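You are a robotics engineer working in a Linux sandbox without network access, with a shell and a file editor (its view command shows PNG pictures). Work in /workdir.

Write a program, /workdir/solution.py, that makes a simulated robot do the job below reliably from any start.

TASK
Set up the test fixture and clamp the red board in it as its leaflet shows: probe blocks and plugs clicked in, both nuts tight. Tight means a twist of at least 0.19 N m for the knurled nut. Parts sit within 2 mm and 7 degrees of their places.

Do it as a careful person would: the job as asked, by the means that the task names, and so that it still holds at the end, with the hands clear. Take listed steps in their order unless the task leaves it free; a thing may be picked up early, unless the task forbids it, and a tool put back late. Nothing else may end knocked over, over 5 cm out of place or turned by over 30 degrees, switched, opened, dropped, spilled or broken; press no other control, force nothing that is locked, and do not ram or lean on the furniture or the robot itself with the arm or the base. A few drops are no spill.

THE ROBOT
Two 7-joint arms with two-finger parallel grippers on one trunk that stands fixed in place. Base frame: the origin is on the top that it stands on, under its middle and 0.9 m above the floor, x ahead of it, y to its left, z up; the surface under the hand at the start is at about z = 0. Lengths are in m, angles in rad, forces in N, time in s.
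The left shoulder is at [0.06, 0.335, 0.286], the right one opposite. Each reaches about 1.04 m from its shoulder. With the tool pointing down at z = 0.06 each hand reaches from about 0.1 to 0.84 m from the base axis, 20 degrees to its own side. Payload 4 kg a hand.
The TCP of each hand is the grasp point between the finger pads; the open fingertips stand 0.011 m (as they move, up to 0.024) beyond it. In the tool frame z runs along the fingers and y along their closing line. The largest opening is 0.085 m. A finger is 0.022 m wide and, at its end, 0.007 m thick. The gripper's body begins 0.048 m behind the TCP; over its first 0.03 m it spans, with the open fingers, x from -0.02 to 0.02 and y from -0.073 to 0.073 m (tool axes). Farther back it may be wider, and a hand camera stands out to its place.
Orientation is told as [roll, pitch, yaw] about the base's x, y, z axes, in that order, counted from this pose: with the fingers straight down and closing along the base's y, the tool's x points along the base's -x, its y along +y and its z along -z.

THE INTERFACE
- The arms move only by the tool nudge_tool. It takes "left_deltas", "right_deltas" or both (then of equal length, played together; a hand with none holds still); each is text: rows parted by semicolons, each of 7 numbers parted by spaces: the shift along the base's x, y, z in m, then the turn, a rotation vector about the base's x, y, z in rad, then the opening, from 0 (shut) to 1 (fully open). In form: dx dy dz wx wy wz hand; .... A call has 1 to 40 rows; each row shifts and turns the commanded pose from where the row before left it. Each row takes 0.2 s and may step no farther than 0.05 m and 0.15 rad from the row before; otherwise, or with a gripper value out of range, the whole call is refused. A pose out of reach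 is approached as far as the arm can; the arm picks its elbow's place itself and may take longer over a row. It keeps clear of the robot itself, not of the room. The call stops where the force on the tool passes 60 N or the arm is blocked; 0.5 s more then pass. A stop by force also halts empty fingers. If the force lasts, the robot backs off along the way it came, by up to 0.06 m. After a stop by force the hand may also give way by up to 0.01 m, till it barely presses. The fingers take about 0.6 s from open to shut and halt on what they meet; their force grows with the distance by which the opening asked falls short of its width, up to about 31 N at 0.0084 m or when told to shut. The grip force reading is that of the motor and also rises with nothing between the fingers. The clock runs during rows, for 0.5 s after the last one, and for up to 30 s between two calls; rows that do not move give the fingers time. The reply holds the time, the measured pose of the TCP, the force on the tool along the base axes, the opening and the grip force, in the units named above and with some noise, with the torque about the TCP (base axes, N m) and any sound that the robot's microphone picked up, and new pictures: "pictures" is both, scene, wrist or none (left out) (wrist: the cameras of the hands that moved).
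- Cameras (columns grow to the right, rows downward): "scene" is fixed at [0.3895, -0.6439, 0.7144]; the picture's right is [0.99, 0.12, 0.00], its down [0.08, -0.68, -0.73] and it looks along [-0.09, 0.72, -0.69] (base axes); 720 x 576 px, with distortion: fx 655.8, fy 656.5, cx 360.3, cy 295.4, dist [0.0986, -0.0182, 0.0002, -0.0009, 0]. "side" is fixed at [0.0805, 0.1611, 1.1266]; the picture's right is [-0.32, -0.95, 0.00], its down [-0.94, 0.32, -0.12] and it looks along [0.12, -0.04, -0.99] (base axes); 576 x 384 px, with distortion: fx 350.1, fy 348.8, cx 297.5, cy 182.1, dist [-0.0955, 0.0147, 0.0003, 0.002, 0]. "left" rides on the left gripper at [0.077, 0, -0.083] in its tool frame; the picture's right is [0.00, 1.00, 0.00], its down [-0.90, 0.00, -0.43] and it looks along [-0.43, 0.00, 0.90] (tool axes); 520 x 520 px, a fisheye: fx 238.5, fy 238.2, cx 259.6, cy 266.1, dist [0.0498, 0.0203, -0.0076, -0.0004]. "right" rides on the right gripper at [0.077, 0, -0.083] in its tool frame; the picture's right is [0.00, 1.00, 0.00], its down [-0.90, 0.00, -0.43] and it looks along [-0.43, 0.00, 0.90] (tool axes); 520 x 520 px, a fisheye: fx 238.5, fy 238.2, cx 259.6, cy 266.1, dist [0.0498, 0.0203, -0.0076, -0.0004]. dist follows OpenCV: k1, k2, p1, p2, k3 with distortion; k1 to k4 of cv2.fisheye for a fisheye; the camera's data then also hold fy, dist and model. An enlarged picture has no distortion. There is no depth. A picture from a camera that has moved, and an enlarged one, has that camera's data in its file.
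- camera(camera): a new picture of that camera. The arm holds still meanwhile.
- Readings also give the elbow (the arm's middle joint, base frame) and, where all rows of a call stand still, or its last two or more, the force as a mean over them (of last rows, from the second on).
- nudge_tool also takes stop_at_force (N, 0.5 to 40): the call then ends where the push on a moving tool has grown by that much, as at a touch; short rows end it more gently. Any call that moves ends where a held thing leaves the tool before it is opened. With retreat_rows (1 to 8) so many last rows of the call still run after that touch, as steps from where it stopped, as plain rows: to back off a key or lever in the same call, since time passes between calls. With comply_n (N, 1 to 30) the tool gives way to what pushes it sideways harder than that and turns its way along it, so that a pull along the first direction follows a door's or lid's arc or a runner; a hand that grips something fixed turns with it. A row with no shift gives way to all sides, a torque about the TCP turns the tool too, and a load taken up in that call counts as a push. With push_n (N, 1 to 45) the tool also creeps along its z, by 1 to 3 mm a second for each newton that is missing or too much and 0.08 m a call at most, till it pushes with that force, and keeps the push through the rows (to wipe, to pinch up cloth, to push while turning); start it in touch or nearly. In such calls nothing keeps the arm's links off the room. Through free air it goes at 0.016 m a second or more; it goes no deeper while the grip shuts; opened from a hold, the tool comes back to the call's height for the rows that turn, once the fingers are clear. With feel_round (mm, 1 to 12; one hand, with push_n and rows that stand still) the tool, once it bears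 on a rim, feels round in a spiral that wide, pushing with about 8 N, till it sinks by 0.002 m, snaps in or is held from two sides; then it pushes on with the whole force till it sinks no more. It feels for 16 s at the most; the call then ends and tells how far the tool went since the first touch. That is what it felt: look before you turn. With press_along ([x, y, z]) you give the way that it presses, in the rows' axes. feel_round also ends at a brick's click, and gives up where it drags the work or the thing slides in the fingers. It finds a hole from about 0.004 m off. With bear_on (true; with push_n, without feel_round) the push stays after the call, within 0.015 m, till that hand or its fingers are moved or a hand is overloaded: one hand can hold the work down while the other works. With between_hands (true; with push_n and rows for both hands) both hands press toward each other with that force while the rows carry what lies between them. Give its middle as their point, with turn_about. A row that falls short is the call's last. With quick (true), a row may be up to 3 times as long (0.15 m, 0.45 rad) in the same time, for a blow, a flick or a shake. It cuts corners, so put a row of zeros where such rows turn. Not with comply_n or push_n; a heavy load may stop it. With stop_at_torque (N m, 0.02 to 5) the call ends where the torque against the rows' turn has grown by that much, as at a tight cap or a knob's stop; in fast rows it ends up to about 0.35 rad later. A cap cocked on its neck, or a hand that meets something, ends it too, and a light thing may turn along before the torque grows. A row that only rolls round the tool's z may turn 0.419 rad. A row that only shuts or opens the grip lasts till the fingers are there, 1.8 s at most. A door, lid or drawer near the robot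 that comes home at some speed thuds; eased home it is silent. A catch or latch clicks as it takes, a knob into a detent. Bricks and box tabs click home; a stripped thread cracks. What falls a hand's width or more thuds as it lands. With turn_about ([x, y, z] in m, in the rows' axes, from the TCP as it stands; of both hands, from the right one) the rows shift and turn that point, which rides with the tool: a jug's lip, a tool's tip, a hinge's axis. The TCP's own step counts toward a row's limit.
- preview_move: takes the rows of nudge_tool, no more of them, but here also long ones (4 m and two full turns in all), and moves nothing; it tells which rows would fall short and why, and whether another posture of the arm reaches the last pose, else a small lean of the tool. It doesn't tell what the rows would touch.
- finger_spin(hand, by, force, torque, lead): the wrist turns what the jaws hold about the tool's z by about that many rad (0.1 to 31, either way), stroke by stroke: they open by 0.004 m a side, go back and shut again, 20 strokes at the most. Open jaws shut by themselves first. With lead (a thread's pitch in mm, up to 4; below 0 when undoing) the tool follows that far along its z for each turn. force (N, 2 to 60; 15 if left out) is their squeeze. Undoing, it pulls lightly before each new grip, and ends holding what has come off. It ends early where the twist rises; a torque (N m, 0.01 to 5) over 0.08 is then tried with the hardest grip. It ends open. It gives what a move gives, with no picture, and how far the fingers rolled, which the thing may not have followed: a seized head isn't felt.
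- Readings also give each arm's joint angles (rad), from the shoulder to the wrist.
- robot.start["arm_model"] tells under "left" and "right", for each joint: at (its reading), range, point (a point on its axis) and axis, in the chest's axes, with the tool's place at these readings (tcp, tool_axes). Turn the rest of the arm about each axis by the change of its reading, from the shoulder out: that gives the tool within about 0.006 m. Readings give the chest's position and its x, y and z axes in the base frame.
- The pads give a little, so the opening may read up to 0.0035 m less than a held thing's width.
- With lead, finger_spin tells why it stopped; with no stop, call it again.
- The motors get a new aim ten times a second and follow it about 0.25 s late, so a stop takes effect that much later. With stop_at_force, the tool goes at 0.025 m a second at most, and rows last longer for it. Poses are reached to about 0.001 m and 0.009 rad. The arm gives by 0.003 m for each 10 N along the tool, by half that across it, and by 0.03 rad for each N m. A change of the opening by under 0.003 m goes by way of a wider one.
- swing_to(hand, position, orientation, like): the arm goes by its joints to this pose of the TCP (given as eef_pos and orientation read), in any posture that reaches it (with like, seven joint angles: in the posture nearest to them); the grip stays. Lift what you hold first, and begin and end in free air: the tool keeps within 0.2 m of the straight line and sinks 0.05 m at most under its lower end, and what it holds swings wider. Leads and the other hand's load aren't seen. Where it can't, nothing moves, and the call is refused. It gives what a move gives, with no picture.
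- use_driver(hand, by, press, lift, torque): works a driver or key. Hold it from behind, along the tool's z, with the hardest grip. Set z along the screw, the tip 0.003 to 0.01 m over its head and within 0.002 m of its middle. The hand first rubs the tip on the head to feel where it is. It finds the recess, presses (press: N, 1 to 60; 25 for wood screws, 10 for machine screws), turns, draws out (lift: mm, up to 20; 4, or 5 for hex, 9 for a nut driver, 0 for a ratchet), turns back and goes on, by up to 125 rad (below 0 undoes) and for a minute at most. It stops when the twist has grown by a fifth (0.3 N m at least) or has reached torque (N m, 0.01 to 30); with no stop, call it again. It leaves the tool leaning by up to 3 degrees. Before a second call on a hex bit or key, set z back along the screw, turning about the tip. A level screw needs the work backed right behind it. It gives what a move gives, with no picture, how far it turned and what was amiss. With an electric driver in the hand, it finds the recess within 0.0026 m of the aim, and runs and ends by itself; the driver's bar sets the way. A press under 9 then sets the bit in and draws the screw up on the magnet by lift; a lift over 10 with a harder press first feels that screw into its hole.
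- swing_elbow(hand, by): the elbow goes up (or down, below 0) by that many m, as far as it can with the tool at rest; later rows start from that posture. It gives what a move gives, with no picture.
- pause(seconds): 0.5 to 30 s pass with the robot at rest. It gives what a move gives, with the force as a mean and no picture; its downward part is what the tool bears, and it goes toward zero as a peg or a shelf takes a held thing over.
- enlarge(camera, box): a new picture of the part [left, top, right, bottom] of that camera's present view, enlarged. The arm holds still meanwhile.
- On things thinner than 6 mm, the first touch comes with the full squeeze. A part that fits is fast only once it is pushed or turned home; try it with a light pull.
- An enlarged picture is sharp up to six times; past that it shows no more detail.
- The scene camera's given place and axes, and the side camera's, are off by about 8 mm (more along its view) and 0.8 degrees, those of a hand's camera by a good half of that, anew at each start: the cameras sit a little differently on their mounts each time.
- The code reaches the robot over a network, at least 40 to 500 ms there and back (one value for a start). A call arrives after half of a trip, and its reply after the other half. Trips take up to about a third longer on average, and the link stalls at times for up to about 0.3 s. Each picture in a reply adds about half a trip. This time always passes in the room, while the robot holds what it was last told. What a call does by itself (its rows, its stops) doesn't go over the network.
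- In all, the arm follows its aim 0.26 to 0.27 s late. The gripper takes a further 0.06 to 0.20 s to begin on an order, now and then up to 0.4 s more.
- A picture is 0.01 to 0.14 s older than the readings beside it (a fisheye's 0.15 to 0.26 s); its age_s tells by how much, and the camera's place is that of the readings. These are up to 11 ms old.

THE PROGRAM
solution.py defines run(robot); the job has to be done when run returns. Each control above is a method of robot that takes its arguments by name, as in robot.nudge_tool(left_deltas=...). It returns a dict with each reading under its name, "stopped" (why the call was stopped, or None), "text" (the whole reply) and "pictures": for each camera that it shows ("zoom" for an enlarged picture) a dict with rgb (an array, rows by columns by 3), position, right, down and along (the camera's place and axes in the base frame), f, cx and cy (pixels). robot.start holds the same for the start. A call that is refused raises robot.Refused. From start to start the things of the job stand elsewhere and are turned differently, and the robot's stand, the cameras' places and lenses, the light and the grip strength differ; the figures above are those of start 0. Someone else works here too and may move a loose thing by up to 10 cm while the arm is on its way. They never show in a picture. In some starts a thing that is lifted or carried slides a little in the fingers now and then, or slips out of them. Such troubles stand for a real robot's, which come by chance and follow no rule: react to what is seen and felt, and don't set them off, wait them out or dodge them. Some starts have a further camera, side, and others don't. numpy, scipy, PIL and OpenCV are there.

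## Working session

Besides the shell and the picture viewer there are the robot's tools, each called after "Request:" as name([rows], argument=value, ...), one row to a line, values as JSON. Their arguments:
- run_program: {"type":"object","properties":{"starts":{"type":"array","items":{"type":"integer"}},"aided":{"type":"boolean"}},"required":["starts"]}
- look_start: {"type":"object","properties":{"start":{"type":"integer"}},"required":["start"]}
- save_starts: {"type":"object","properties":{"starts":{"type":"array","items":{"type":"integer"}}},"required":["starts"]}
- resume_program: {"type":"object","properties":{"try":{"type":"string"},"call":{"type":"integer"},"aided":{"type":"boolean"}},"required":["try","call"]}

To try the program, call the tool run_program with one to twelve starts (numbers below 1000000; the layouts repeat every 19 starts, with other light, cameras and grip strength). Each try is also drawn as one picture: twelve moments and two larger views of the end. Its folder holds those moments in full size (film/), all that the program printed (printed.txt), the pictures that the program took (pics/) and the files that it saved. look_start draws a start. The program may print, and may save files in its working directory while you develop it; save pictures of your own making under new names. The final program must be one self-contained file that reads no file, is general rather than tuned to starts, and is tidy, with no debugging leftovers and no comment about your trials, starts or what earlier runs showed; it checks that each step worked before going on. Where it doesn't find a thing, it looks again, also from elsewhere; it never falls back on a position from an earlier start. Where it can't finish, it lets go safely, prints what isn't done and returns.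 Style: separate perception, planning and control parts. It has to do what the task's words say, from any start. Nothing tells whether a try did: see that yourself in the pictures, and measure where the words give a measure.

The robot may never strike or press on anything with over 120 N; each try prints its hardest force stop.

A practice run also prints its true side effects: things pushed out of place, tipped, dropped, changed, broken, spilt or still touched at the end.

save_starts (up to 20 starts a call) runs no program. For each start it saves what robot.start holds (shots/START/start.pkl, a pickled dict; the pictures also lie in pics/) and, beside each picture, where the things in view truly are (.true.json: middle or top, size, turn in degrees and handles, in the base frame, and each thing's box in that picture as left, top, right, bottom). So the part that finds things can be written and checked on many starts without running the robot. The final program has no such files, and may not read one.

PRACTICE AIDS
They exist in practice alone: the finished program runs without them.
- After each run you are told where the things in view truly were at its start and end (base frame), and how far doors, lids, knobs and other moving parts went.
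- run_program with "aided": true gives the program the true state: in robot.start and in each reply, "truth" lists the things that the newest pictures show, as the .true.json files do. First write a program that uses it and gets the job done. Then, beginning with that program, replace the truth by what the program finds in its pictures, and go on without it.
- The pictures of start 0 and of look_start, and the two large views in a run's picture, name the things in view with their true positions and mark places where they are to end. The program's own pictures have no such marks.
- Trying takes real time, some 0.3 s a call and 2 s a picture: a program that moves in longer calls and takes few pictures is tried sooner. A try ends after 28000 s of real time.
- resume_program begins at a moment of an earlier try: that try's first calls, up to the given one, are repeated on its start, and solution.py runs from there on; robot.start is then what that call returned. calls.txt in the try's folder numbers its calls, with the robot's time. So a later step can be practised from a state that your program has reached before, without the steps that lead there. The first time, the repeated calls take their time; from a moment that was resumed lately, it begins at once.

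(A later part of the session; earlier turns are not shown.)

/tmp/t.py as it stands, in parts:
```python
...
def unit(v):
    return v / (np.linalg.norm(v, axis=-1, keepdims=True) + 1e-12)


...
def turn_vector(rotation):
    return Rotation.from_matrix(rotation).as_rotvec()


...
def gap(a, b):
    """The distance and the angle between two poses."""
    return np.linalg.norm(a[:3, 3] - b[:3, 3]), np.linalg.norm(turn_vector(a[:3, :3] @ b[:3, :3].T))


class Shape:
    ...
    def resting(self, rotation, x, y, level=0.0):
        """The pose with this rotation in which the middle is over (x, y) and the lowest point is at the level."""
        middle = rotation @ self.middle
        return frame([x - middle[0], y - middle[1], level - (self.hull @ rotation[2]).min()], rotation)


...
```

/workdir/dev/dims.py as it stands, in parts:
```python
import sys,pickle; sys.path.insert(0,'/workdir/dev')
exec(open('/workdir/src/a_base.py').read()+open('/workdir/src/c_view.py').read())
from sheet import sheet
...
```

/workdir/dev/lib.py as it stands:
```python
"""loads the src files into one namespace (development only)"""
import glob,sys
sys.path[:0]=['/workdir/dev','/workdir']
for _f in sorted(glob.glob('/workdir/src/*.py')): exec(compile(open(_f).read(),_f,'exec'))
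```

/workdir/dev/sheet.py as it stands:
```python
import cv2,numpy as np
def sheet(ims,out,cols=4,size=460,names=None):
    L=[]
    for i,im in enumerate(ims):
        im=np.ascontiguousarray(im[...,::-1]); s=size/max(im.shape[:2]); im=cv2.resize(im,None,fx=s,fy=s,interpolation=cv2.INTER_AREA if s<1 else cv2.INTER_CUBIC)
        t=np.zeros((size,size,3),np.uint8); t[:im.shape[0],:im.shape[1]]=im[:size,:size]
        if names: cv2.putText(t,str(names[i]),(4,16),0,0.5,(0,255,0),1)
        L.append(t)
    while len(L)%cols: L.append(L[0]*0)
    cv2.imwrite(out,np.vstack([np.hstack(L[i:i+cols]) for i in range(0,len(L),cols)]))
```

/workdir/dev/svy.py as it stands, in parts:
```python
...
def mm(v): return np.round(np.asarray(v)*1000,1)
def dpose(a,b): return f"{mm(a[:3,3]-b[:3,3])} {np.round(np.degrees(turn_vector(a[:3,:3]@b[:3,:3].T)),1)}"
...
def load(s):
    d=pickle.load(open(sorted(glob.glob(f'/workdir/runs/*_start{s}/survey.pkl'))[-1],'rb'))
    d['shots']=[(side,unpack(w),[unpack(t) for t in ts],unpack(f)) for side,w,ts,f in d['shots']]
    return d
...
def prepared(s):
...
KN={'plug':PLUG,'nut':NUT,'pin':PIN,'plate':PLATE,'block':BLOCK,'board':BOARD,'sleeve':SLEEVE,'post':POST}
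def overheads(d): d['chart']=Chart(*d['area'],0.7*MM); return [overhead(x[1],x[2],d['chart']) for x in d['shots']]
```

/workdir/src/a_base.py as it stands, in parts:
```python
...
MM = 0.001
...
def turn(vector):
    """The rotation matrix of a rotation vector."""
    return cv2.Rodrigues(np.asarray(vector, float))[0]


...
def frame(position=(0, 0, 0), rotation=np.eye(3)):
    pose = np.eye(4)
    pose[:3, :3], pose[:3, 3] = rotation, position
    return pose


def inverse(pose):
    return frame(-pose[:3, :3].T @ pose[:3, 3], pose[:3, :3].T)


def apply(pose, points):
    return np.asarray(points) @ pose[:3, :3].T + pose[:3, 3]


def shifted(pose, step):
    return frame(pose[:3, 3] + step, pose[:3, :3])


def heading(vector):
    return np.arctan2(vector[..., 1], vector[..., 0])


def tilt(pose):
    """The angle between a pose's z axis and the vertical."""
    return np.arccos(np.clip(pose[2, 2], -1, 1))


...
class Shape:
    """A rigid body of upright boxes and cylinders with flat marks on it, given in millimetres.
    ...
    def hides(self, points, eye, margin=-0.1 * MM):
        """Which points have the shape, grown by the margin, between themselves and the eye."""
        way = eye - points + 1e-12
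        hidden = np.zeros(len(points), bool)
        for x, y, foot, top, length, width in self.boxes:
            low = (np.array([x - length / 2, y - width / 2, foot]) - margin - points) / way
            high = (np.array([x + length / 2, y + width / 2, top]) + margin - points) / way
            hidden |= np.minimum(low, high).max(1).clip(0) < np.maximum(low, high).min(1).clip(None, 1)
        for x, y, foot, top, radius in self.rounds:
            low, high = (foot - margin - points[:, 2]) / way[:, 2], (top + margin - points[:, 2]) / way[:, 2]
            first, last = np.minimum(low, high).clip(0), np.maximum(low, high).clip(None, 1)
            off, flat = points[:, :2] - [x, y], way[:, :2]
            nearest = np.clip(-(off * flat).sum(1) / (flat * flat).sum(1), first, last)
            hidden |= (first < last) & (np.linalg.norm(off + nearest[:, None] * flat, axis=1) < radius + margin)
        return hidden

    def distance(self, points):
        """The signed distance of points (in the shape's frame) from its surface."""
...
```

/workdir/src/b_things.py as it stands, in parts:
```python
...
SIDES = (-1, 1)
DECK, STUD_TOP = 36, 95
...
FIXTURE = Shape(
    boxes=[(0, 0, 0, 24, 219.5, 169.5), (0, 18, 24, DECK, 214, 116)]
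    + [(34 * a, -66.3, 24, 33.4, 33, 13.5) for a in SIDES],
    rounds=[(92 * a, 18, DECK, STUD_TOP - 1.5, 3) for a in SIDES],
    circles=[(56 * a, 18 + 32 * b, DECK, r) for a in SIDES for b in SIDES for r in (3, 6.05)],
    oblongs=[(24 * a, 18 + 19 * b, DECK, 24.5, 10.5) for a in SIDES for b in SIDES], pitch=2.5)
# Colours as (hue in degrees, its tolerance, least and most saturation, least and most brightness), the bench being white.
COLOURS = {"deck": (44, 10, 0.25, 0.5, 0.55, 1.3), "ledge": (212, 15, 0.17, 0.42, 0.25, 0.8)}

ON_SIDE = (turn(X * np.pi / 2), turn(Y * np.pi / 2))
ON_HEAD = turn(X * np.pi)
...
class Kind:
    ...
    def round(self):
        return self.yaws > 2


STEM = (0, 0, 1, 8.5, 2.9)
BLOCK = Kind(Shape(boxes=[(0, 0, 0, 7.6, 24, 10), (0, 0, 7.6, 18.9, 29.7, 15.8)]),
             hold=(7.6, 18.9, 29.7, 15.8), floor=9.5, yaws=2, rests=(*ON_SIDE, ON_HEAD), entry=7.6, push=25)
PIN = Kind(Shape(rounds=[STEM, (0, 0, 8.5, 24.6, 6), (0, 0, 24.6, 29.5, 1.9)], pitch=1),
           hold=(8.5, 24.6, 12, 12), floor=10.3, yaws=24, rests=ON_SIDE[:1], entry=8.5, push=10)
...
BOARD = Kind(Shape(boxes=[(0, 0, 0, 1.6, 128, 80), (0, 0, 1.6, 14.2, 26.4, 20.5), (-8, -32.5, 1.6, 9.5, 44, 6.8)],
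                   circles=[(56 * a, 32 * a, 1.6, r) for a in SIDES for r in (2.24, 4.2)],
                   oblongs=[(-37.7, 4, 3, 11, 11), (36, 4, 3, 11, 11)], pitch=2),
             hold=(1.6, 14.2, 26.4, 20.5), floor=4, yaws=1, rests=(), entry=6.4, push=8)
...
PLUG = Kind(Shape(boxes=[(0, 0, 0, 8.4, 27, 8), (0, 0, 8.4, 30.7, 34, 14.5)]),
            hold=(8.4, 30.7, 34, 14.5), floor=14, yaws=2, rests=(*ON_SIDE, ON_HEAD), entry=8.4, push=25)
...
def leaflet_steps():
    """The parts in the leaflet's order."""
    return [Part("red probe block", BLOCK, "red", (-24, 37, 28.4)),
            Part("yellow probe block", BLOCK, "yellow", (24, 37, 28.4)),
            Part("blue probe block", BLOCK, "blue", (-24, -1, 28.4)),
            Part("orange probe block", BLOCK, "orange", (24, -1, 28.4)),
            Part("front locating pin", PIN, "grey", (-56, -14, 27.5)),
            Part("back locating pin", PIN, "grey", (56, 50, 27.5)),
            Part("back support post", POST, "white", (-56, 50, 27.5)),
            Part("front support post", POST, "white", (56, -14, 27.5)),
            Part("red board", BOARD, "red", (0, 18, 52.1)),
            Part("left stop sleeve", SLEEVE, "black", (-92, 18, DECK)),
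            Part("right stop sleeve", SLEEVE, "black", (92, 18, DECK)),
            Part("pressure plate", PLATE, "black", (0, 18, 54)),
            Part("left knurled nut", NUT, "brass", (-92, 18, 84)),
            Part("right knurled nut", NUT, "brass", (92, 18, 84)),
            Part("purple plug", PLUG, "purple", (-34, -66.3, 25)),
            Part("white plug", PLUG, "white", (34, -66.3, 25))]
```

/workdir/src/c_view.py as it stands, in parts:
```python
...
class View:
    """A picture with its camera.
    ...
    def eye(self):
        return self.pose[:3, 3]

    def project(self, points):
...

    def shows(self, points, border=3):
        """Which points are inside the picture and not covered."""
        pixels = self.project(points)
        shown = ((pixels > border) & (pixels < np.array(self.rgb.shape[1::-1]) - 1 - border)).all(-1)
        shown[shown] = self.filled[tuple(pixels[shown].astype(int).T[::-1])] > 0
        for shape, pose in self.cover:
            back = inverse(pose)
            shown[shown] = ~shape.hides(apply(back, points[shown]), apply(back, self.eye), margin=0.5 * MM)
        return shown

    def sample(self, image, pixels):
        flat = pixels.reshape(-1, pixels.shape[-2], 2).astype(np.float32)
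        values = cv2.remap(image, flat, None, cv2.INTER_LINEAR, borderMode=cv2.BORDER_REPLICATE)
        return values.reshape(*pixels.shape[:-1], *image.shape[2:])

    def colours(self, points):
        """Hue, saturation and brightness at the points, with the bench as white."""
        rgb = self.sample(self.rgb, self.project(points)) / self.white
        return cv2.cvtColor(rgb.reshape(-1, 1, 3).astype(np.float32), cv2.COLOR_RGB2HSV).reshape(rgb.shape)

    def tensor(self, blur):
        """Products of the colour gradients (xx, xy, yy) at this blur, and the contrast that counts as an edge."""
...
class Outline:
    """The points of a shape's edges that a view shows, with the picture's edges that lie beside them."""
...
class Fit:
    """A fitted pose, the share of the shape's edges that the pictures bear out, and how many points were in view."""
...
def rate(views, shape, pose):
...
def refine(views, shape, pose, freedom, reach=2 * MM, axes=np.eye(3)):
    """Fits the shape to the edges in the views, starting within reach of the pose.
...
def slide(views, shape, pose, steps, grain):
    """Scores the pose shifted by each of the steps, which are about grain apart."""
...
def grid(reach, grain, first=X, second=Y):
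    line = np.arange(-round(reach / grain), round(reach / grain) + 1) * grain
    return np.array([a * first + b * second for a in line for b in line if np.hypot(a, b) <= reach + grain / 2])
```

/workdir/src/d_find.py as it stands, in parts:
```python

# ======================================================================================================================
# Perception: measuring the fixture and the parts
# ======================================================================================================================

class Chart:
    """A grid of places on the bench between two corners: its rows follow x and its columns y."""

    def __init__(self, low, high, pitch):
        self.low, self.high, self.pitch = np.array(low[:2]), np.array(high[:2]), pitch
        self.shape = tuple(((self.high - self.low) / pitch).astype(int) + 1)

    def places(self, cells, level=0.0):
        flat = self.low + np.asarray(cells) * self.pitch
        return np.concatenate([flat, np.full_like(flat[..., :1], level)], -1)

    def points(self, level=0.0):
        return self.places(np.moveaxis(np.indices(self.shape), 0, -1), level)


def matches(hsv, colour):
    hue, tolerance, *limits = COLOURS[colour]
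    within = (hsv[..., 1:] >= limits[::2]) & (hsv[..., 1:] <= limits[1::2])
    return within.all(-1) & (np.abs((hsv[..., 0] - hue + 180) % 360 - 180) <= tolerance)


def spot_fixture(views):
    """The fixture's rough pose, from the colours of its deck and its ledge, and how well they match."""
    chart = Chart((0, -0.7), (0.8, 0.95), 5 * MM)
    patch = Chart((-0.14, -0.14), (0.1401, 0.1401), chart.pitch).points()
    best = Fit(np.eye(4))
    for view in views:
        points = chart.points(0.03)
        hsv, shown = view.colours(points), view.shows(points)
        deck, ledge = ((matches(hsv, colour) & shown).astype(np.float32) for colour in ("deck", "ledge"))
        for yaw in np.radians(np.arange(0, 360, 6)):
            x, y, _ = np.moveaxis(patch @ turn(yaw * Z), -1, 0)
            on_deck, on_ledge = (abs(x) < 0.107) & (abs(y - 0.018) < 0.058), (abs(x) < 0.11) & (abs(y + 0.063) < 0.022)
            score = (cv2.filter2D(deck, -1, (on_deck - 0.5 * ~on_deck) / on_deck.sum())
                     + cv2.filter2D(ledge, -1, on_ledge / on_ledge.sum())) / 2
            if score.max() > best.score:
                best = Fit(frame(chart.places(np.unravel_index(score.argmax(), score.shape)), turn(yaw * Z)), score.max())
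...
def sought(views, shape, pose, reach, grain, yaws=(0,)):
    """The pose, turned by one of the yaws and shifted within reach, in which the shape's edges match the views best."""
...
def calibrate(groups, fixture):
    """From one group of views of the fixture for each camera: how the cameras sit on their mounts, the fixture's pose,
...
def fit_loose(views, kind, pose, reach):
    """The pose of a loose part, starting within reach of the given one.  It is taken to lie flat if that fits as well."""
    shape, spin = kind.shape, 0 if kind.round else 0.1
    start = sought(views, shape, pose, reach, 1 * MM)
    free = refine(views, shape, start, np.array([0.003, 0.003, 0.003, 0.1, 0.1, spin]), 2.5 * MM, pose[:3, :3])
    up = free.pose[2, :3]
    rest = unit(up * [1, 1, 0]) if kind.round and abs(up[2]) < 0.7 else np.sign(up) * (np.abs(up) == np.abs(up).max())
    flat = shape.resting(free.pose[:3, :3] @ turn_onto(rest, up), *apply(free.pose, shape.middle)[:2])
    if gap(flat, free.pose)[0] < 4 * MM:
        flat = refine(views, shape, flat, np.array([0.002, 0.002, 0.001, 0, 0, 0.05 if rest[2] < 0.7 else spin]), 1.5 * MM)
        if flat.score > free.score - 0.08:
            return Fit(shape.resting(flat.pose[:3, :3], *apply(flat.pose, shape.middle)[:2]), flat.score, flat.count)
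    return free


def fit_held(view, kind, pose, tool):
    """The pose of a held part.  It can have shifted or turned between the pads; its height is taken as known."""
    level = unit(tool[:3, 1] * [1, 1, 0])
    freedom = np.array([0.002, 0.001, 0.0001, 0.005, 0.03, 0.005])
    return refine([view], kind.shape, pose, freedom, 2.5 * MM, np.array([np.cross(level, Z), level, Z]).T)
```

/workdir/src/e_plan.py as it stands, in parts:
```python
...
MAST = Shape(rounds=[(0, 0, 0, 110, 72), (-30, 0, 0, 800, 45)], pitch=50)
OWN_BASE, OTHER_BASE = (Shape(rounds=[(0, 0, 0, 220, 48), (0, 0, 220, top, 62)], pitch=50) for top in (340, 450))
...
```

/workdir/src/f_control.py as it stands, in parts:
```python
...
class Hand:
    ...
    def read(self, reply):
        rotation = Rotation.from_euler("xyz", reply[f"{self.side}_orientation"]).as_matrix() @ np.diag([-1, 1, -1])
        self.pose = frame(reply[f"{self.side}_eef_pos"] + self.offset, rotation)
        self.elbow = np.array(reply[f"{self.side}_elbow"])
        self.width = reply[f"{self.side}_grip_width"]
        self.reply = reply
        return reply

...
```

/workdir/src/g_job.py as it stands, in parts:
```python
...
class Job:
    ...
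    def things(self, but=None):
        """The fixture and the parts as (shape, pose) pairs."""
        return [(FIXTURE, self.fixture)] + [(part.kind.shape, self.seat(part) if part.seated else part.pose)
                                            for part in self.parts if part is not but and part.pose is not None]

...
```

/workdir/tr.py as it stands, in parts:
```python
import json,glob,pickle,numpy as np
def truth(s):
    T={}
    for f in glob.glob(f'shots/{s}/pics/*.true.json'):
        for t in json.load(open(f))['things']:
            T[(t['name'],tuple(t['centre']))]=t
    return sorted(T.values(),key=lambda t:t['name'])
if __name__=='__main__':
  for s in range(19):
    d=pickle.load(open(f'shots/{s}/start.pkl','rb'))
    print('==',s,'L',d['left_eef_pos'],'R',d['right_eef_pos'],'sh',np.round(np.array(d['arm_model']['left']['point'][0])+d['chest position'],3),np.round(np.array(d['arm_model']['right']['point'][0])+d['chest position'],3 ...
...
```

View /workdir/pics/b.jpg

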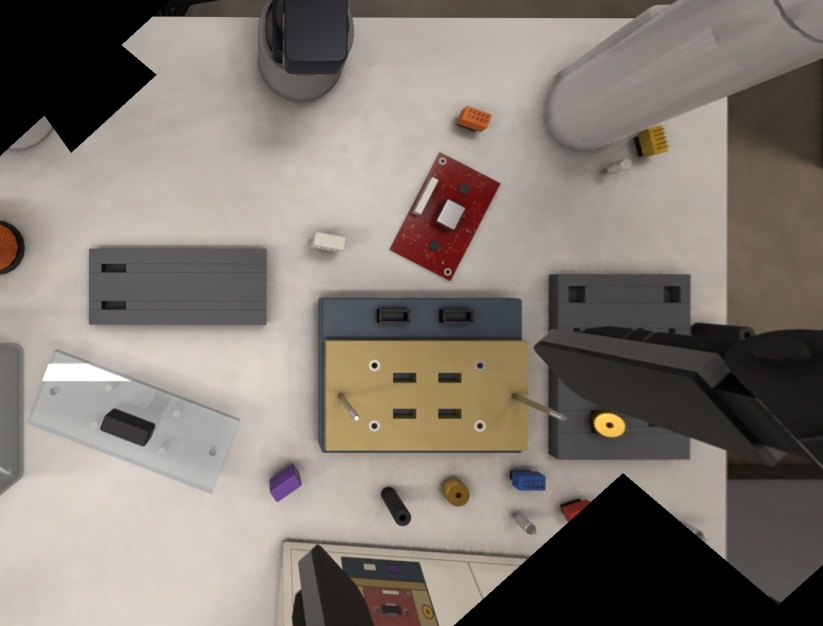

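```bash
cd /workdir; python3 - <<'E'
p='src/b_things.py'; s=open(p).read()
s=s.replace('''COLOURS = {"deck": (44, 10, 0.25, 0.5, 0.55, 1.3), "ledge": (212, 15, 0.17, 0.42, 0.25, 0.8)}
''','''COLOURS = {"deck": (44, 10, 0.25, 0.5, 0.55, 1.3), "ledge": (212, 15, 0.17, 0.42, 0.25, 0.8),
           "red": (0, 12, 0.25, 1, 0.2, 3), "orange": (22, 9, 0.42, 1, 0.3, 3), "yellow": (44, 12, 0.47, 1, 0.25, 3),
           "blue": (224, 15, 0.38, 1, 0.25, 3), "purple": (265, 20, 0.25, 1, 0.2, 3), "black": (0, 180, 0, 0.3, 0, 0.33),
           "pale": (0, 180, 0, 0.18, 0.5, 3), "steel": (220, 80, 0.01, 0.18, 0.3, 3), "white": (45, 80, 0.005, 0.18, 0.4, 3)}
''')
s=s.replace('PIN, "grey"','PIN, "steel"').replace('NUT, "brass"','NUT, "yellow"')
s=s.replace('''ON_SIDE = (''','''# The leaflet's frame lies in the middle of its lower edge, with y running up the sheet.
LEAFLET = Shape(boxes=[(0, 150, -2, 0, 421, 300)], pitch=8,
                oblongs=[(0, 137.5, 0, 402, 263), (0, 138, 0, 402, 88), (0, 181.5, 0, 202, 175)])
LEAFLET_STANCE = turn(-Z * np.pi / 2) @ turn(X * np.pi / 3)

ON_SIDE = (''')
s=s.replace('''        return self.yaws > 2
''','''        return self.yaws > 2

    @property
    def core(self):
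        """The middle of the hold."""
        return Z * (self.hold[0] + self.hold[1]) / 2 * MM
''')
open(p,'w').write(s)

p='src/c_view.py'; s=open(p).read()
s=s.replace('''        for shape, pose in self.cover:
            back = inverse(pose)
            shown[shown] = ~shape.hides(apply(back, points[shown]), apply(back, self.eye), margin=0.5 * MM)
        return shown
''','''        for shape, pose in self.cover:
            back = inverse(pose)
            shown[shown] = ~shape.hides(apply(back, points[shown]), apply(back, self.eye), margin)
        return shown
''').replace("def shows(self, points, border=3):","def shows(self, points, margin=0.5 * MM):").replace("(pixels > border) & (pixels < np.array(self.rgb.shape[1::-1]) - 1 - border)","(pixels > 3) & (pixels < np.array(self.rgb.shape[1::-1]) - 4)")
s=s.replace('''        rgb = self.sample(self.rgb, self.project(points)) / self.white
        return cv2.cvtColor(rgb.reshape(-1, 1, 3).astype(np.float32), cv2.COLOR_RGB2HSV).reshape(rgb.shape)
''','''        rgb = self.sample(cv2.blur(self.rgb, (3, 3)), self.project(points)) / self.white
        return cv2.cvtColor(rgb.reshape(-1, 1, 3).astype(np.float32), cv2.COLOR_RGB2HSV).reshape(rgb.shape)
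''')
open(p,'w').write(s)

p='src/a_base.py'; s=open(p).read()
s=s.replace('''        hidden = np.zeros(len(points), bool)
''','''        hidden = np.zeros(len(points), bool)
        off = self.middle - points
        passing = off - way * np.clip((off * way).sum(1) / (way * way).sum(1), 0, 1)[:, None]
        if not ((passing * passing).sum(1) < (self.reach + 2 * margin) ** 2).any():
            return hidden
''')
open(p,'w').write(s)

open('src/d_search.py','w').write('''

# ======================================================================================================================
# Perception: searching the bench
# ======================================================================================================================

def find_leaflet(views, middle):
    """The leaflet's pose.  It leans back from the robot at the far side of the bench."""
    start = frame(apply(middle, 0.56 * X), LEAFLET_STANCE)
    start = sought(views, LEAFLET, start, 0.2, 0.01, np.arange(-6, 7) * 0.05)
    return refine(views, LEAFLET, start, np.array([0.01, 0.01, 0.002, 0.005, 0.02, 0.05]), 0.016)


class Search:
    """Overhead views of a chart, searched for parts."""

    LEVELS = np.arange(4, 110, 4) * MM

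    def __init__(self, views, chart):
        self.views, self.chart = views, Chart(chart.low, chart.high, 3 * chart.pitch)
        points = self.chart.points()
        self.colours = [view.colours(points) for view in views]
        self.weights = [np.clip((0.72 - np.linalg.norm(points - view.eye, axis=-1)) / 0.25, 0, 1) * view.shows(points, 3 * MM)
                        for view in views]

    def mask(self, k, colour):
        """Where a view has this colour.  Pale things are told from the pale bench by their edges."""
        found = matches(self.colours[k], colour).astype(np.float32)
        if colour != "pale":
            return found
        products, threshold = self.views[k].tensor(1.0)
        edges = cv2.blur((products[..., 0] + products[..., 2] > threshold ** 2).astype(np.float32), (3, 3))[::3, ::3]
        edges = edges[:found.shape[0], :found.shape[1]] * cv2.erode(found, np.ones((3, 3)))
        return np.maximum(edges, found * (cv2.blur(found, (21, 21)) < 0.45))

    def seeds(self, colour, size):
        """The points, best first, at which the views agree on a patch of this colour and about this radius."""
        layers = []
        for k, weight in enumerate(self.weights):
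            mask = self.mask(k, colour) * (weight > 0)
            near, far = (cv2.GaussianBlur(mask, (0, 0), n * size / self.chart.pitch) for n in (0.6, 1.6))
            layers.append(np.dstack([(near - far) * weight, weight]).astype(np.float32))
        votes = []
        for level in self.LEVELS:
            total = sum(self.chart.raised(layer, view.eye, level) for layer, view in zip(layers, self.views))
            votes.append(total[..., 0] / (total[..., 1] + 0.3) - 0.3 * level)
        best, levels = np.max(votes, axis=0), self.LEVELS[np.argmax(votes, axis=0)]
        window = np.ones([2 * int(size / self.chart.pitch) + 1] * 2)
        cells = np.argwhere((best >= cv2.dilate(best, window)) & (best > 0.08))
        return [self.chart.places(cell, levels[tuple(cell)]) for cell in sorted(cells, key=lambda cell: -best[tuple(cell)])]

    def nearest(self, point):
        """The views that show the point best."""
        views = [view for view in self.views if view.shows(point + grid(0.01, 0.01)).mean() > 0.6]
        return sorted(views, key=lambda view: np.linalg.norm(view.eye - point))[:4]

    def find(self, wanted, known):
        """Sightings (score, kind, colour, pose) of the wanted parts, best first, away from the known things."""
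        sorts, sightings = {}, []
        for part in wanted:
            hue = "pale" if part.colour in ("steel", "white") else part.colour
            sorts.setdefault((0.04 if part.kind is BOARD else 0.009, hue), []).append((part.kind, part.colour))
        for (size, hue), missing in sorted(sorts.items(), key=lambda sort: (sort[0][1] == "pale", -sort[0][0])):
            for seed in self.seeds(hue, size)[:8 + 4 * len(missing)]:
                if missing and distance_from(known, seed) > 4 * MM and (views := self.nearest(seed)):
                    fit, kind, colour = max(((recognise(views, kind, colour, seed), kind, colour) for kind, colour in set(missing)),
                                            key=lambda trial: trial[0].score)
                    if fit.score > LIKELY and distance_from(known, apply(fit.pose, kind.core)) > 2 * MM:
                        sightings.append((fit.score, kind, colour, fit.pose))
                        if fit.score > SURE:
                            known = known + [(kind.shape, fit.pose)]
                            missing.remove((kind, colour))
        return sorted(sightings, key=lambda sighting: -sighting[0])
''')
p='src/d_find.py'; s=open(p).read()
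s=s.replace('''

def matches(''','''
    def raised(self, image, eye, level):
        """An image of the chart as seen from the eye, redrawn for things at this level."""
        scale, foot = eye[2] / (eye[2] - level), (eye[:2] - self.low) / self.pitch
        warp = np.c_[scale * np.eye(2), (1 - scale) * foot[::-1]]
        return cv2.warpAffine(image, warp, self.shape[::-1], flags=cv2.INTER_LINEAR | cv2.WARP_INVERSE_MAP)


def matches(''')
s=s.replace('''def fit_held(''','''def colour_share(views, kind, colour, pose):
    """How much of a part at this pose has the colour."""
    foot, top, length, width = np.array(kind.hold) * MM
    inside = np.array(list(itertools.product((-0.28, 0, 0.28), repeat=3)))
    points = inside * [0.17, 0.09, 0] if kind is BOARD else kind.core + inside * [length, width, top - foot]
    points = apply(pose, points)
    found = [matches(view.colours(points), colour)[view.shows(points)] for view in views]
    return np.concatenate([[False], *found]).mean()


def recognise(views, kind, colour, seed):
    """The best fit of a part near the seed, in any of the ways in which it can lie.  Its colour counts in its score."""
    large = kind.shape.reach > 0.05
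    grain = 3 * MM if large else 1.5 * MM
    flat = grid((7 if kind is BOARD else 4) * grain, grain)
    best = Fit(np.eye(4))
    for rest in (np.eye(3), *kind.rests):
        upright = abs(rest[2, 2]) > 0.5
        trials = []
        for yaw in np.arange(0, 2 * np.pi / (kind.yaws if upright else 1) - 1e-6, np.pi / (24 if large else 12)):
            rotation = turn(yaw * Z) @ rest
            pose = frame(seed - rotation @ kind.core, rotation)
            level = apply(pose, kind.shape.hull)[:, 2].min()
            sinks = [level] if level < 3 * MM else [level, 0] if level < 0.02 else [-4 * MM, 0, 4 * MM]
            steps = np.vstack([flat - sink * Z for sink in sinks])
            scores = slide(views[:3], kind.shape, pose, steps, grain)
            trials.append((scores.max(), shifted(pose, steps[scores.argmax()])))
        trials.sort(key=lambda trial: -trial[0])
        for score, pose in trials[:3 if large else 2]:
            if score > 0.6 * best.score and score > 0.15:
                fit = fit_loose(views, kind, pose, 0)
                fit.score *= 0.5 + 0.5 * min(1, colour_share(views, kind, colour, fit.pose) / 0.6)
                best = max(best, fit, key=lambda f: f.score)
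        if best.score > 0.7:
            break
    return best


def fit_held(''')
s=s.replace('''    start = sought(views, shape, pose, reach, 1 * MM)
''','''    start = sought(views, shape, pose, reach, 1 * MM) if reach else pose
    if shape.reach > 0.05:
        start = refine(views, shape, start, np.array([0.005, 0.005, 0.008, 0.15, 0.15, 0.1]), 8 * MM).pose
''')
s=s.replace('''class Chart:''','''LIKELY, SURE = 0.3, 0.55


class Chart:''')
open(p,'w').write(s)
p='src/a_base.py'; s=open(p).read()
s+='''

def distance_from(solids, points):
    """The distance of the points from the nearest of the solids, which are (shape, pose) pairs."""
    return np.min([shape.distance(apply(inverse(pose), points)) for shape, pose in solids], axis=0)
'''
open(p,'w').write(s)
E
cat >> dev/svy.py <<'E'
KNAME={v:k for k,v in KN.items()}
def body_of(d): return [(MAST,np.eye(4))]+[(OTHER_BASE,frame(sh*[1,1,0])) for sh in d['shoulders']]
def judge(s,sightings):
    T=[t for t in truth(s%19) if 'fixture' not in t['name']]; out=[]
    for score,kind,colour,pose in sightings:
        m=apply(pose,kind.shape.middle); c=[t for t in T if np.linalg.norm(m[:2]-t['centre'][:2])<0.012]
        ok=c and KN[c[0]['name'].split()[-1]] is kind
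        if ok:
            t=c[0]; T.remove(t); e=mm(m-t['centre']); dy=(np.degrees(heading(pose[:3,0]))-t['yaw']+180/kind.yaws)%(360/kind.yaws)-180/kind.yaws if not kind.round else 0
            odd=np.abs(e).max()>3.2 or abs(dy)>4 or abs(np.degrees(tilt(pose))-t['tilt'])>5
            out.append(f"{KNAME[kind]} {score:.2f}"+(f" [{e} yaw{dy:.0f} tilt {np.degrees(tilt(pose)):.0f}/{t['tilt']}]" if odd else ''))
        else: out.append(f"<{colour} {KNAME[kind]} {score:.2f} {mm(m).astype(int)} t{np.degrees(tilt(pose)):.0f}{' is '+c[0]['name'] if c else ''}>")
    print(s,'; '.join(out),'| MISSED',[(t['name'],t['centre']) for t in T])
E
cat > dev/t3.py <<'E'
from svy import *
from sheet import sheet
import sys
ims=[]
for s in map(int,sys.argv[1:]):
    d=prepared(s); ov=overheads(d); t=time.time(); wides=[x[1] for x in d['shots']]
    lf=find_leaflet(wides,frame(d['fixture'][1,3]*Y)); print('leaflet',round(lf.score,2),lf.count,dpose(lf.pose,frame(d['fixture'][1,3]*Y,LEAFLET_STANCE)),round(time.time()-t,1)); t=time.time()
    known=body_of(d)+[(FIXTURE,d['fixture']),(LEAFLET,lf.pose)]
    for v in ov: v.cover=v.cover+known[-2:]
    S=Search(ov,d['chart']); r=S.find(leaflet_steps(),known); judge(s,r); print(round(time.time()-t,1))
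E
python3 dev/t3.py 0 6 8 10
```

```text
Still running in the background as job /tmp/bash_jobs.1000/c586c365dac0 (pid 3075).
```

```bash
cat /tmp/bash_jobs.1000/c586c365dac0/stdout /tmp/bash_jobs.1000/c586c365dac0/stderr; top -bn1 | head -12; free -m
```

```text
leaflet 0.43 1343 [572.2 -38.4   4.7] [0.3 1.7 3.2] 3.1
0 block 0.68; block 0.67; nut 0.64; block 0.62; sleeve 0.60; board 0.60; sleeve 0.59; nut 0.59 [[ 0.5  1.6 -2.1] yaw0 tilt 8/0]; pin 0.54; block 0.52; pin 0.52; <orange block 0.42 [ 249 -336   24] t2>; plug 0.41; <purple plug 0.41 [  96 -247   15] t0>; post 0.40; <black sleeve 0.37 [272 323   8] t90>; plate 0.37; <black sleeve 0.37 [358 326   8] t90>; <white post 0.35 [365 550  90] t94>; <black sleeve 0.35 [273 408   8] t90>; <white post 0.31 [ 600 -112    6] t90> | MISSED [('support post', [0.52, 0.1, 0.012])]
146.9
leaflet 0.47 1373 [ 557.  -107.3    4.3] [-0.1  1.  -0.8] 3.7
6 sleeve 0.75; block 0.72; sleeve 0.70; nut 0.70; nut 0.69; block 0.69; block 0.68; block 0.64; plug 0.59; pin 0.58; board 0.50; <black sleeve 0.43 [257 353   9] t103>; plate 0.43; <black sleeve 0.41 [344 370  14] t96>; <black sleeve 0.37 [258 450   8] t90> | MISSED [('locating pin', [0.473, 0.415, 0.006]), ('support post', [0.169, 0.468, 0.012]), ('support post', [0.377, 0.289, 0.012])]
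153.8
leaflet 0.51 1031 [575.   56.9   5.3] [-0.2 -1.1 -4.3] 4.9
8 sleeve 0.76; block 0.74; sleeve 0.74; block 0.70; block 0.70; nut 0.69; board 0.67; post 0.66; plug 0.62; block 0.60; pin 0.58; plate 0.51; <black plate 0.51 [ 409 -185   25] t0>; nut 0.51 [[-1.4 -1.9 -6. ] yaw0 tilt 6/21]; <black sleeve 0.46 [419 397  11] t102>; <black sleeve 0.40 [357 322  12] t93>; <black sleeve 0.39 [271 407  10] t100>; <black sleeve 0.38 [271 325   8] t90>; <white plug 0.34 [449 127  15] t180>; <white plug 0.32 [228  23  15] t0>; <black plate 0.31 [646 510  36] t13> | MISSED [('locating pin', [0.538, 0.434, 0.016]), ('support post', [0.13, 0.354, 0.012])]
174.0
leaflet 0.51 1226 [ 456.  -140.2    4.5] [ 0.2 -0.5  5.9] 2.4
10 sleeve 0.75; nut 0.71; block 0.70; sleeve 0.70; block 0.69; nut 0.66; block 0.62; block 0.59; board 0.58; post 0.55; plug 0.54; <purple plug 0.54 [149 305  15] t0>; plate 0.52; <black plate 0.52 [324 193  25] t0>; post 0.50; <black sleeve 0.44 [258 626  13] t99>; <black sleeve 0.43 [173 707  14] t98>; <black sleeve 0.39 [173 621  13] t96> | MISSED [('locating pin', [0.1, 0.571, 0.016]), ('locating pin', [0.05, 0.685, 0.016])]
144.7
top - 20:40:31 up  2:23,  0 users,  load average: 0.00, 0.20, 0.41
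Tasks: 71 total, 1 running, 70 sleep, 0 d-sleep, 0 stopped, 0 zombie
%Cpu(s):  0.0 us,  2.4 sy,  0.0 ni, 97.6 id,  0.0 wa,  0.0 hi,  0.0 si,  0.0 st 
MiB Mem :   3987.2 total,   3850.3 free,    241.7 used,     38.4 buff/cache     
MiB Swap:      0.0 total,      0.0 free,      0.0 used.   3745.6 avail Mem 

  PID USER      PR  NI    VIRT    RES    SHR S  %CPU  %MEM     TIME+ COMMAND
    1 root      10 -10   62068  11380   9276 S   0.0   0.3   0:15.23 process_a+
    2 root      20   0       0      0      0 S   0.0   0.0   0:00.01 kthreadd
    3 root      20   0       0      0      0 S   0.0   0.0   0:00.00 pool_work+
    4 root       0 -20       0      0      0 I   0.0   0.0   0:00.00 kworker/R+
    5 root       0 -20       0      0      0 I   0.0   0.0   0:00.00 kworker/R+
               total        used        free      shared  buff/cache   available
Mem:            3987         241        3850          13          38        3745
Swap:              0           0           0
```

```bash
cd /workdir; cat > dev/t4.py <<'E'
from svy import *
import lib
def mk(mode):
    def tensor(self, blur):
        if blur not in self._tensors:
            rgb=self.rgb.astype(np.float32)
            if mode=='log': image=cv2.GaussianBlur(np.log(rgb+25),(0,0),blur); den=1
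            else:
                g=mode; lin=(rgb+25)**g; image=cv2.GaussianBlur(lin,(0,0),blur); den=g*cv2.blur(lin,(int(16*blur)+1,)*2)
            gx, gy = (cv2.Sobel(image, -1, *order, scale=blur / 8)/den for order in ((1, 0), (0, 1)))
            products = np.dstack([(gx * gx).mean(2), (gx * gy).mean(2), (gy * gy).mean(2)])
            noise = np.sqrt(np.percentile((products[::4, ::4, 0] + products[::4, ::4, 2])[self.filled[::4, ::4] > 0], 40))
            self._tensors[blur] = products, max(0.008, 2.5 * noise)
        return self._tensors[blur]
    return tensor
def fix(l,w): return Shape(boxes=[(0, 0, 0, 24, l, w), (0, 18, 24, DECK, 214, 116)]
    + [(34 * a, -66.3, 24, 33.4, 33, 13.5) for a in SIDES],
    rounds=[(92 * a, 18, DECK, STUD_TOP - 1.5, 3) for a in SIDES],
    circles=[(56 * a, 18 + 32 * b, DECK, r) for a in SIDES for b in SIDES for r in (3, 6.05)],
    oblongs=[(24 * a, 18 + 19 * b, DECK, 24.5, 10.5) for a in SIDES for b in SIDES], pitch=2.5)
D={s:load(s) for s in (0,6,8,10)}
for mode,dims in (('log',(219.5,169.5)),(1.0,(219.5,169.5)),(1.0,(220,170)),(1.6,(220,170)),(2.2,(220,170))):
    View.tensor=mk(mode); lib.FIXTURE=F=fix(*dims); R=[];S=[];M=[]
    for s,d in D.items():
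        for x in d['shots']: x[3]._tensors={}
        mounts,f,n=calibrate([[x[3] for x in d['shots'] if x[0]==side] for side in('left','right')],d['fixture'])
        if s==0: M=mm(mounts[1][:3,3]),mm(turn_vector(mounts[1][:3,:3]))
        for x in d['shots']:
            v=x[3]; v.pose=v.given@mounts[x[0]=='right']; q=refine([v],F,f,np.array([.002,.002,.002,.005,.005,.01])); e=q.pose[:3,3]-f[:3,3]; u=unit(f[:3,3]-v.eye)
            R.append((np.linalg.norm(f[:3,3]-v.eye),e@u*1000,np.linalg.norm(e-(e@u)*u)*1000)); S.append(q.score)
    R=np.array(R); print(mode,dims,'score',np.mean(S).round(3),'near',R[R[:,0]<.46,1].mean().round(2),'far',R[R[:,0]>.46,1].mean().round(2),'across',R[:,2].mean().round(2),M)
E
python3 dev/t4.py
```

```text
log (219.5, 169.5) score 0.756 near 0.54 far 1.77 across 0.28 (array([ 1.9, -0. ,  6.6]), array([-3.4,  1.6,  0.5]))
1.0 (219.5, 169.5) score 0.769 near 0.53 far 1.65 across 0.28 (array([2. , 0. , 6.6]), array([-3.3,  1.5,  0.4]))
1.0 (220, 170) score 0.76 near 0.79 far 2.19 across 0.29 (array([2.1, 0.2, 6.5]), array([-2.9,  1.3,  0.5]))
1.6 (220, 170) score 0.765 near 0.77 far 2.06 across 0.28 (array([2. , 0.2, 6.5]), array([-2.9,  1.4,  0.6]))
2.2 (220, 170) score 0.767 near 0.75 far 1.97 across 0.28 (array([2. , 0.2, 6.4]), array([-2.8,  1.5,  0.6]))
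```

```bash
cd /workdir; cat >> dev/svy.py <<'E'
def tpose(th):
    kind=KN[th['name'].split()[-1]]; R=turn(Z*np.radians(th['yaw']))
    if th['tilt']>60: R=R@ON_SIDE[0]
    return kind,kind.shape.resting(R,*th['centre'][:2],th['foot_top_z'][0])
def crop(v,shape,pose,half=40,draw=True,k=3):
    c=v.project(apply(pose,shape.middle)); im=cv2.getRectSubPix(v.rgb,(2*half,2*half),tuple(map(float,c))); im=cv2.resize(im,None,fx=k,fy=k,interpolation=cv2.INTER_CUBIC)
    im=np.clip(im*(200/v.white),0,255).astype(np.uint8)
    if draw:
        for u in Outline(v,shape,pose).pixels: q=(u-c+half)*k-.5; cv2.circle(im,(int(q[0]*16),int(q[1]*16)),12,(0,255,0),-1,cv2.LINE_AA,4)
    return im
E
cat > dev/t4.py <<'E'
from svy import *
from sheet import sheet
import cProfile,pstats
ims=[];names=[]
for s in (6,10):
    d=prepared(s); ov=overheads(d); t=time.time(); S=Search(ov,d['chart']); print('init',time.time()-t); t=time.time(); seeds=np.array(S.seeds('pale',0.009)); print('seeds',len(seeds),time.time()-t)
    for th in truth(s):
        if th['name'].split()[-1] in('pin','post'):
            kind,pose=tpose(th); vs=S.nearest(np.array(th['centre'])); e=np.linalg.norm(seeds[:,:2]-th['centre'][:2],axis=1); 
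            f=fit_loose(vs,kind,pose,3*MM)
            print(th['name'],th['centre'],'seed#',e.argmin(),mm(seeds[e.argmin()]-th['centre']),'fit',round(f.score,2),'col',[round(colour_share(vs,kind,c,f.pose),2) for c in('steel','white')],[(round(rate([v],kind.shape,f.pose).score,2),round((q:=refine([v],kind.shape,f.pose,np.array([.002,.002,0,0,0,0]))).score,2),float(mm(gap(q.pose,f.pose)[0])),round(v.tensor(1.0)[1],4)) for v in vs])
            ims+=[crop(v,kind.shape,f.pose,draw=i==0) for i,v in enumerate((vs+vs)[:4])]
    if s==6: cv2.imwrite('pics/b.jpg',np.hstack([S.mask(k,'pale')*(S.weights[k]>0)*255 for k in (2,3,5)]))
sheet(ims,'pics/a.jpg',8,200)
pr=cProfile.Profile(); pr.enable(); recognise(S.nearest(seeds[0]),PLUG,'white',seeds[0]); pr.disable(); pstats.Stats(pr).sort_stats('cumtime').print_stats(9)
E
python3 dev/t4.py | sed 's/np.float64//g; s/np.float32//g' | cut -c1-260 | grep -v '^$'
```

```text
init 5.7177300453186035
seeds 383 7.682728290557861
locating pin [0.566, 0.395, 0.016] seed# 1 [ 10.8  -3.7 -12. ] fit 0.58 col [(0.92), (0.02)] [((0.46), (0.55), 1.3, 0.008), ((0.58), (0.61), 0.3, 0.008), ((0.55), (0.64), 1.2, 0.008), ((0.6), (0.61), 0.2, 0.008)]
locating pin [0.473, 0.415, 0.006] seed# 37 [ 3.  -0.6 10. ] fit 0.4 col [(0.61), (0.32)] [((0.34), (0.35), 0.3, 0.008), ((0.44), (0.45), 0.2, 0.008), ((0.28), (0.36), 1.1, 0.008), ((0.36), (0.49), 0.8, 0.008)]
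support post [0.169, 0.468, 0.012] seed# 2 [13.  -3.2 -8. ] fit 0.55 col [(0.0), (0.98)] [((0.44), (0.53), 0.8, 0.008), ((0.45), (0.55), 1.7, 0.008), ((0.54), (0.55), 0.7, 0.008), ((0.39), (0.62), 1.8, 0.008)]
support post [0.377, 0.289, 0.012] seed# 86 [-6.   7.8 -8. ] fit 0.55 col [(0.06), (0.77)] [((0.45), (0.49), 0.4, 0.008), ((0.62), (0.61), 0.1, 0.008), ((0.55), (0.57), 0.5, 0.008), ((0.45), (0.58), 1.0, 0.008)]
init 4.338935136795044
seeds 441 4.95316481590271
locating pin [0.1, 0.571, 0.016] seed# 5 [ 12.7  -2.7 -12. ] fit 0.58 col [(0.97), (0.0)] [((0.34), (0.51), 1.0, 0.008), ((0.59), (0.6), 1.0, 0.008), ((0.53), (0.56), 1.1, 0.008), ((0.65), (0.67), 0.3, 0.008)]
locating pin [0.05, 0.685, 0.016] seed# 1 [ 10.2  -1.2 -12. ] fit 0.57 col [(0.92), (0.0)] [((0.53), (0.56), 0.2, 0.008), ((0.63), (0.64), 1.0, 0.008), ((0.49), (0.54), 0.9, 0.008), ((0.55), (0.55), 0.2, 0.008)]
support post [0.115, 0.531, 0.012] seed# 12 [-2.3  1.6 -4. ] fit 0.55 col [(0.0), (0.89)] [((0.48), (0.55), 0.5, 0.008), ((0.4), (0.5), 1.1, 0.008), ((0.55), (0.57), 0.4, 0.008), ((0.65), (0.65), 0.1, 0.008)]
support post [0.39, 0.771, 0.012] seed# 4 [ 8.3 -1.1 -8. ] fit 0.5 col [(0.1), (0.86)] [((0.56), (0.57), 0.2, 0.008), ((0.34), (0.43), 0.9, 0.008), ((0.34), (0.48), 1.4, 0.008), ((0.49), (0.57), 1.1, 0.008)]
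         297464 function calls in 2.794 seconds
   Ordered by: cumulative time
   List reduced from 153 to 9 due to restriction <9>
   ncalls  tottime  percall  cumtime  percall filename:lineno(function)
        1    0.010    0.010    2.778    2.778 /workdir/src/d_find.py:156(recognise)
      120    0.003    0.000    1.397    0.012 /workdir/src/c_view.py:149(outlines)
      528    0.004    0.000    1.394    0.003 /workdir/src/c_view.py:150(<genexpr>)
      408    0.030    0.000    1.390    0.003 /workdir/src/c_view.py:108(__init__)
       72    0.094    0.001    1.326    0.018 /workdir/src/c_view.py:195(slide)
        8    0.001    0.000    1.175    0.147 /workdir/src/d_find.py:129(fit_loose)
       12    0.047    0.004    1.166    0.097 /workdir/src/c_view.py:169(refine)
      447    0.111    0.000    1.043    0.002 /workdir/src/c_view.py:66(shows)
     3984    0.420    0.000    0.907    0.000 /workdir/src/a_base.py:132(hides)[ WARN:0@25.981] global loadsave.cpp:1063 imwrite_ Unsupported depth image for selected encoder is fallbacked to CV_8U.
```

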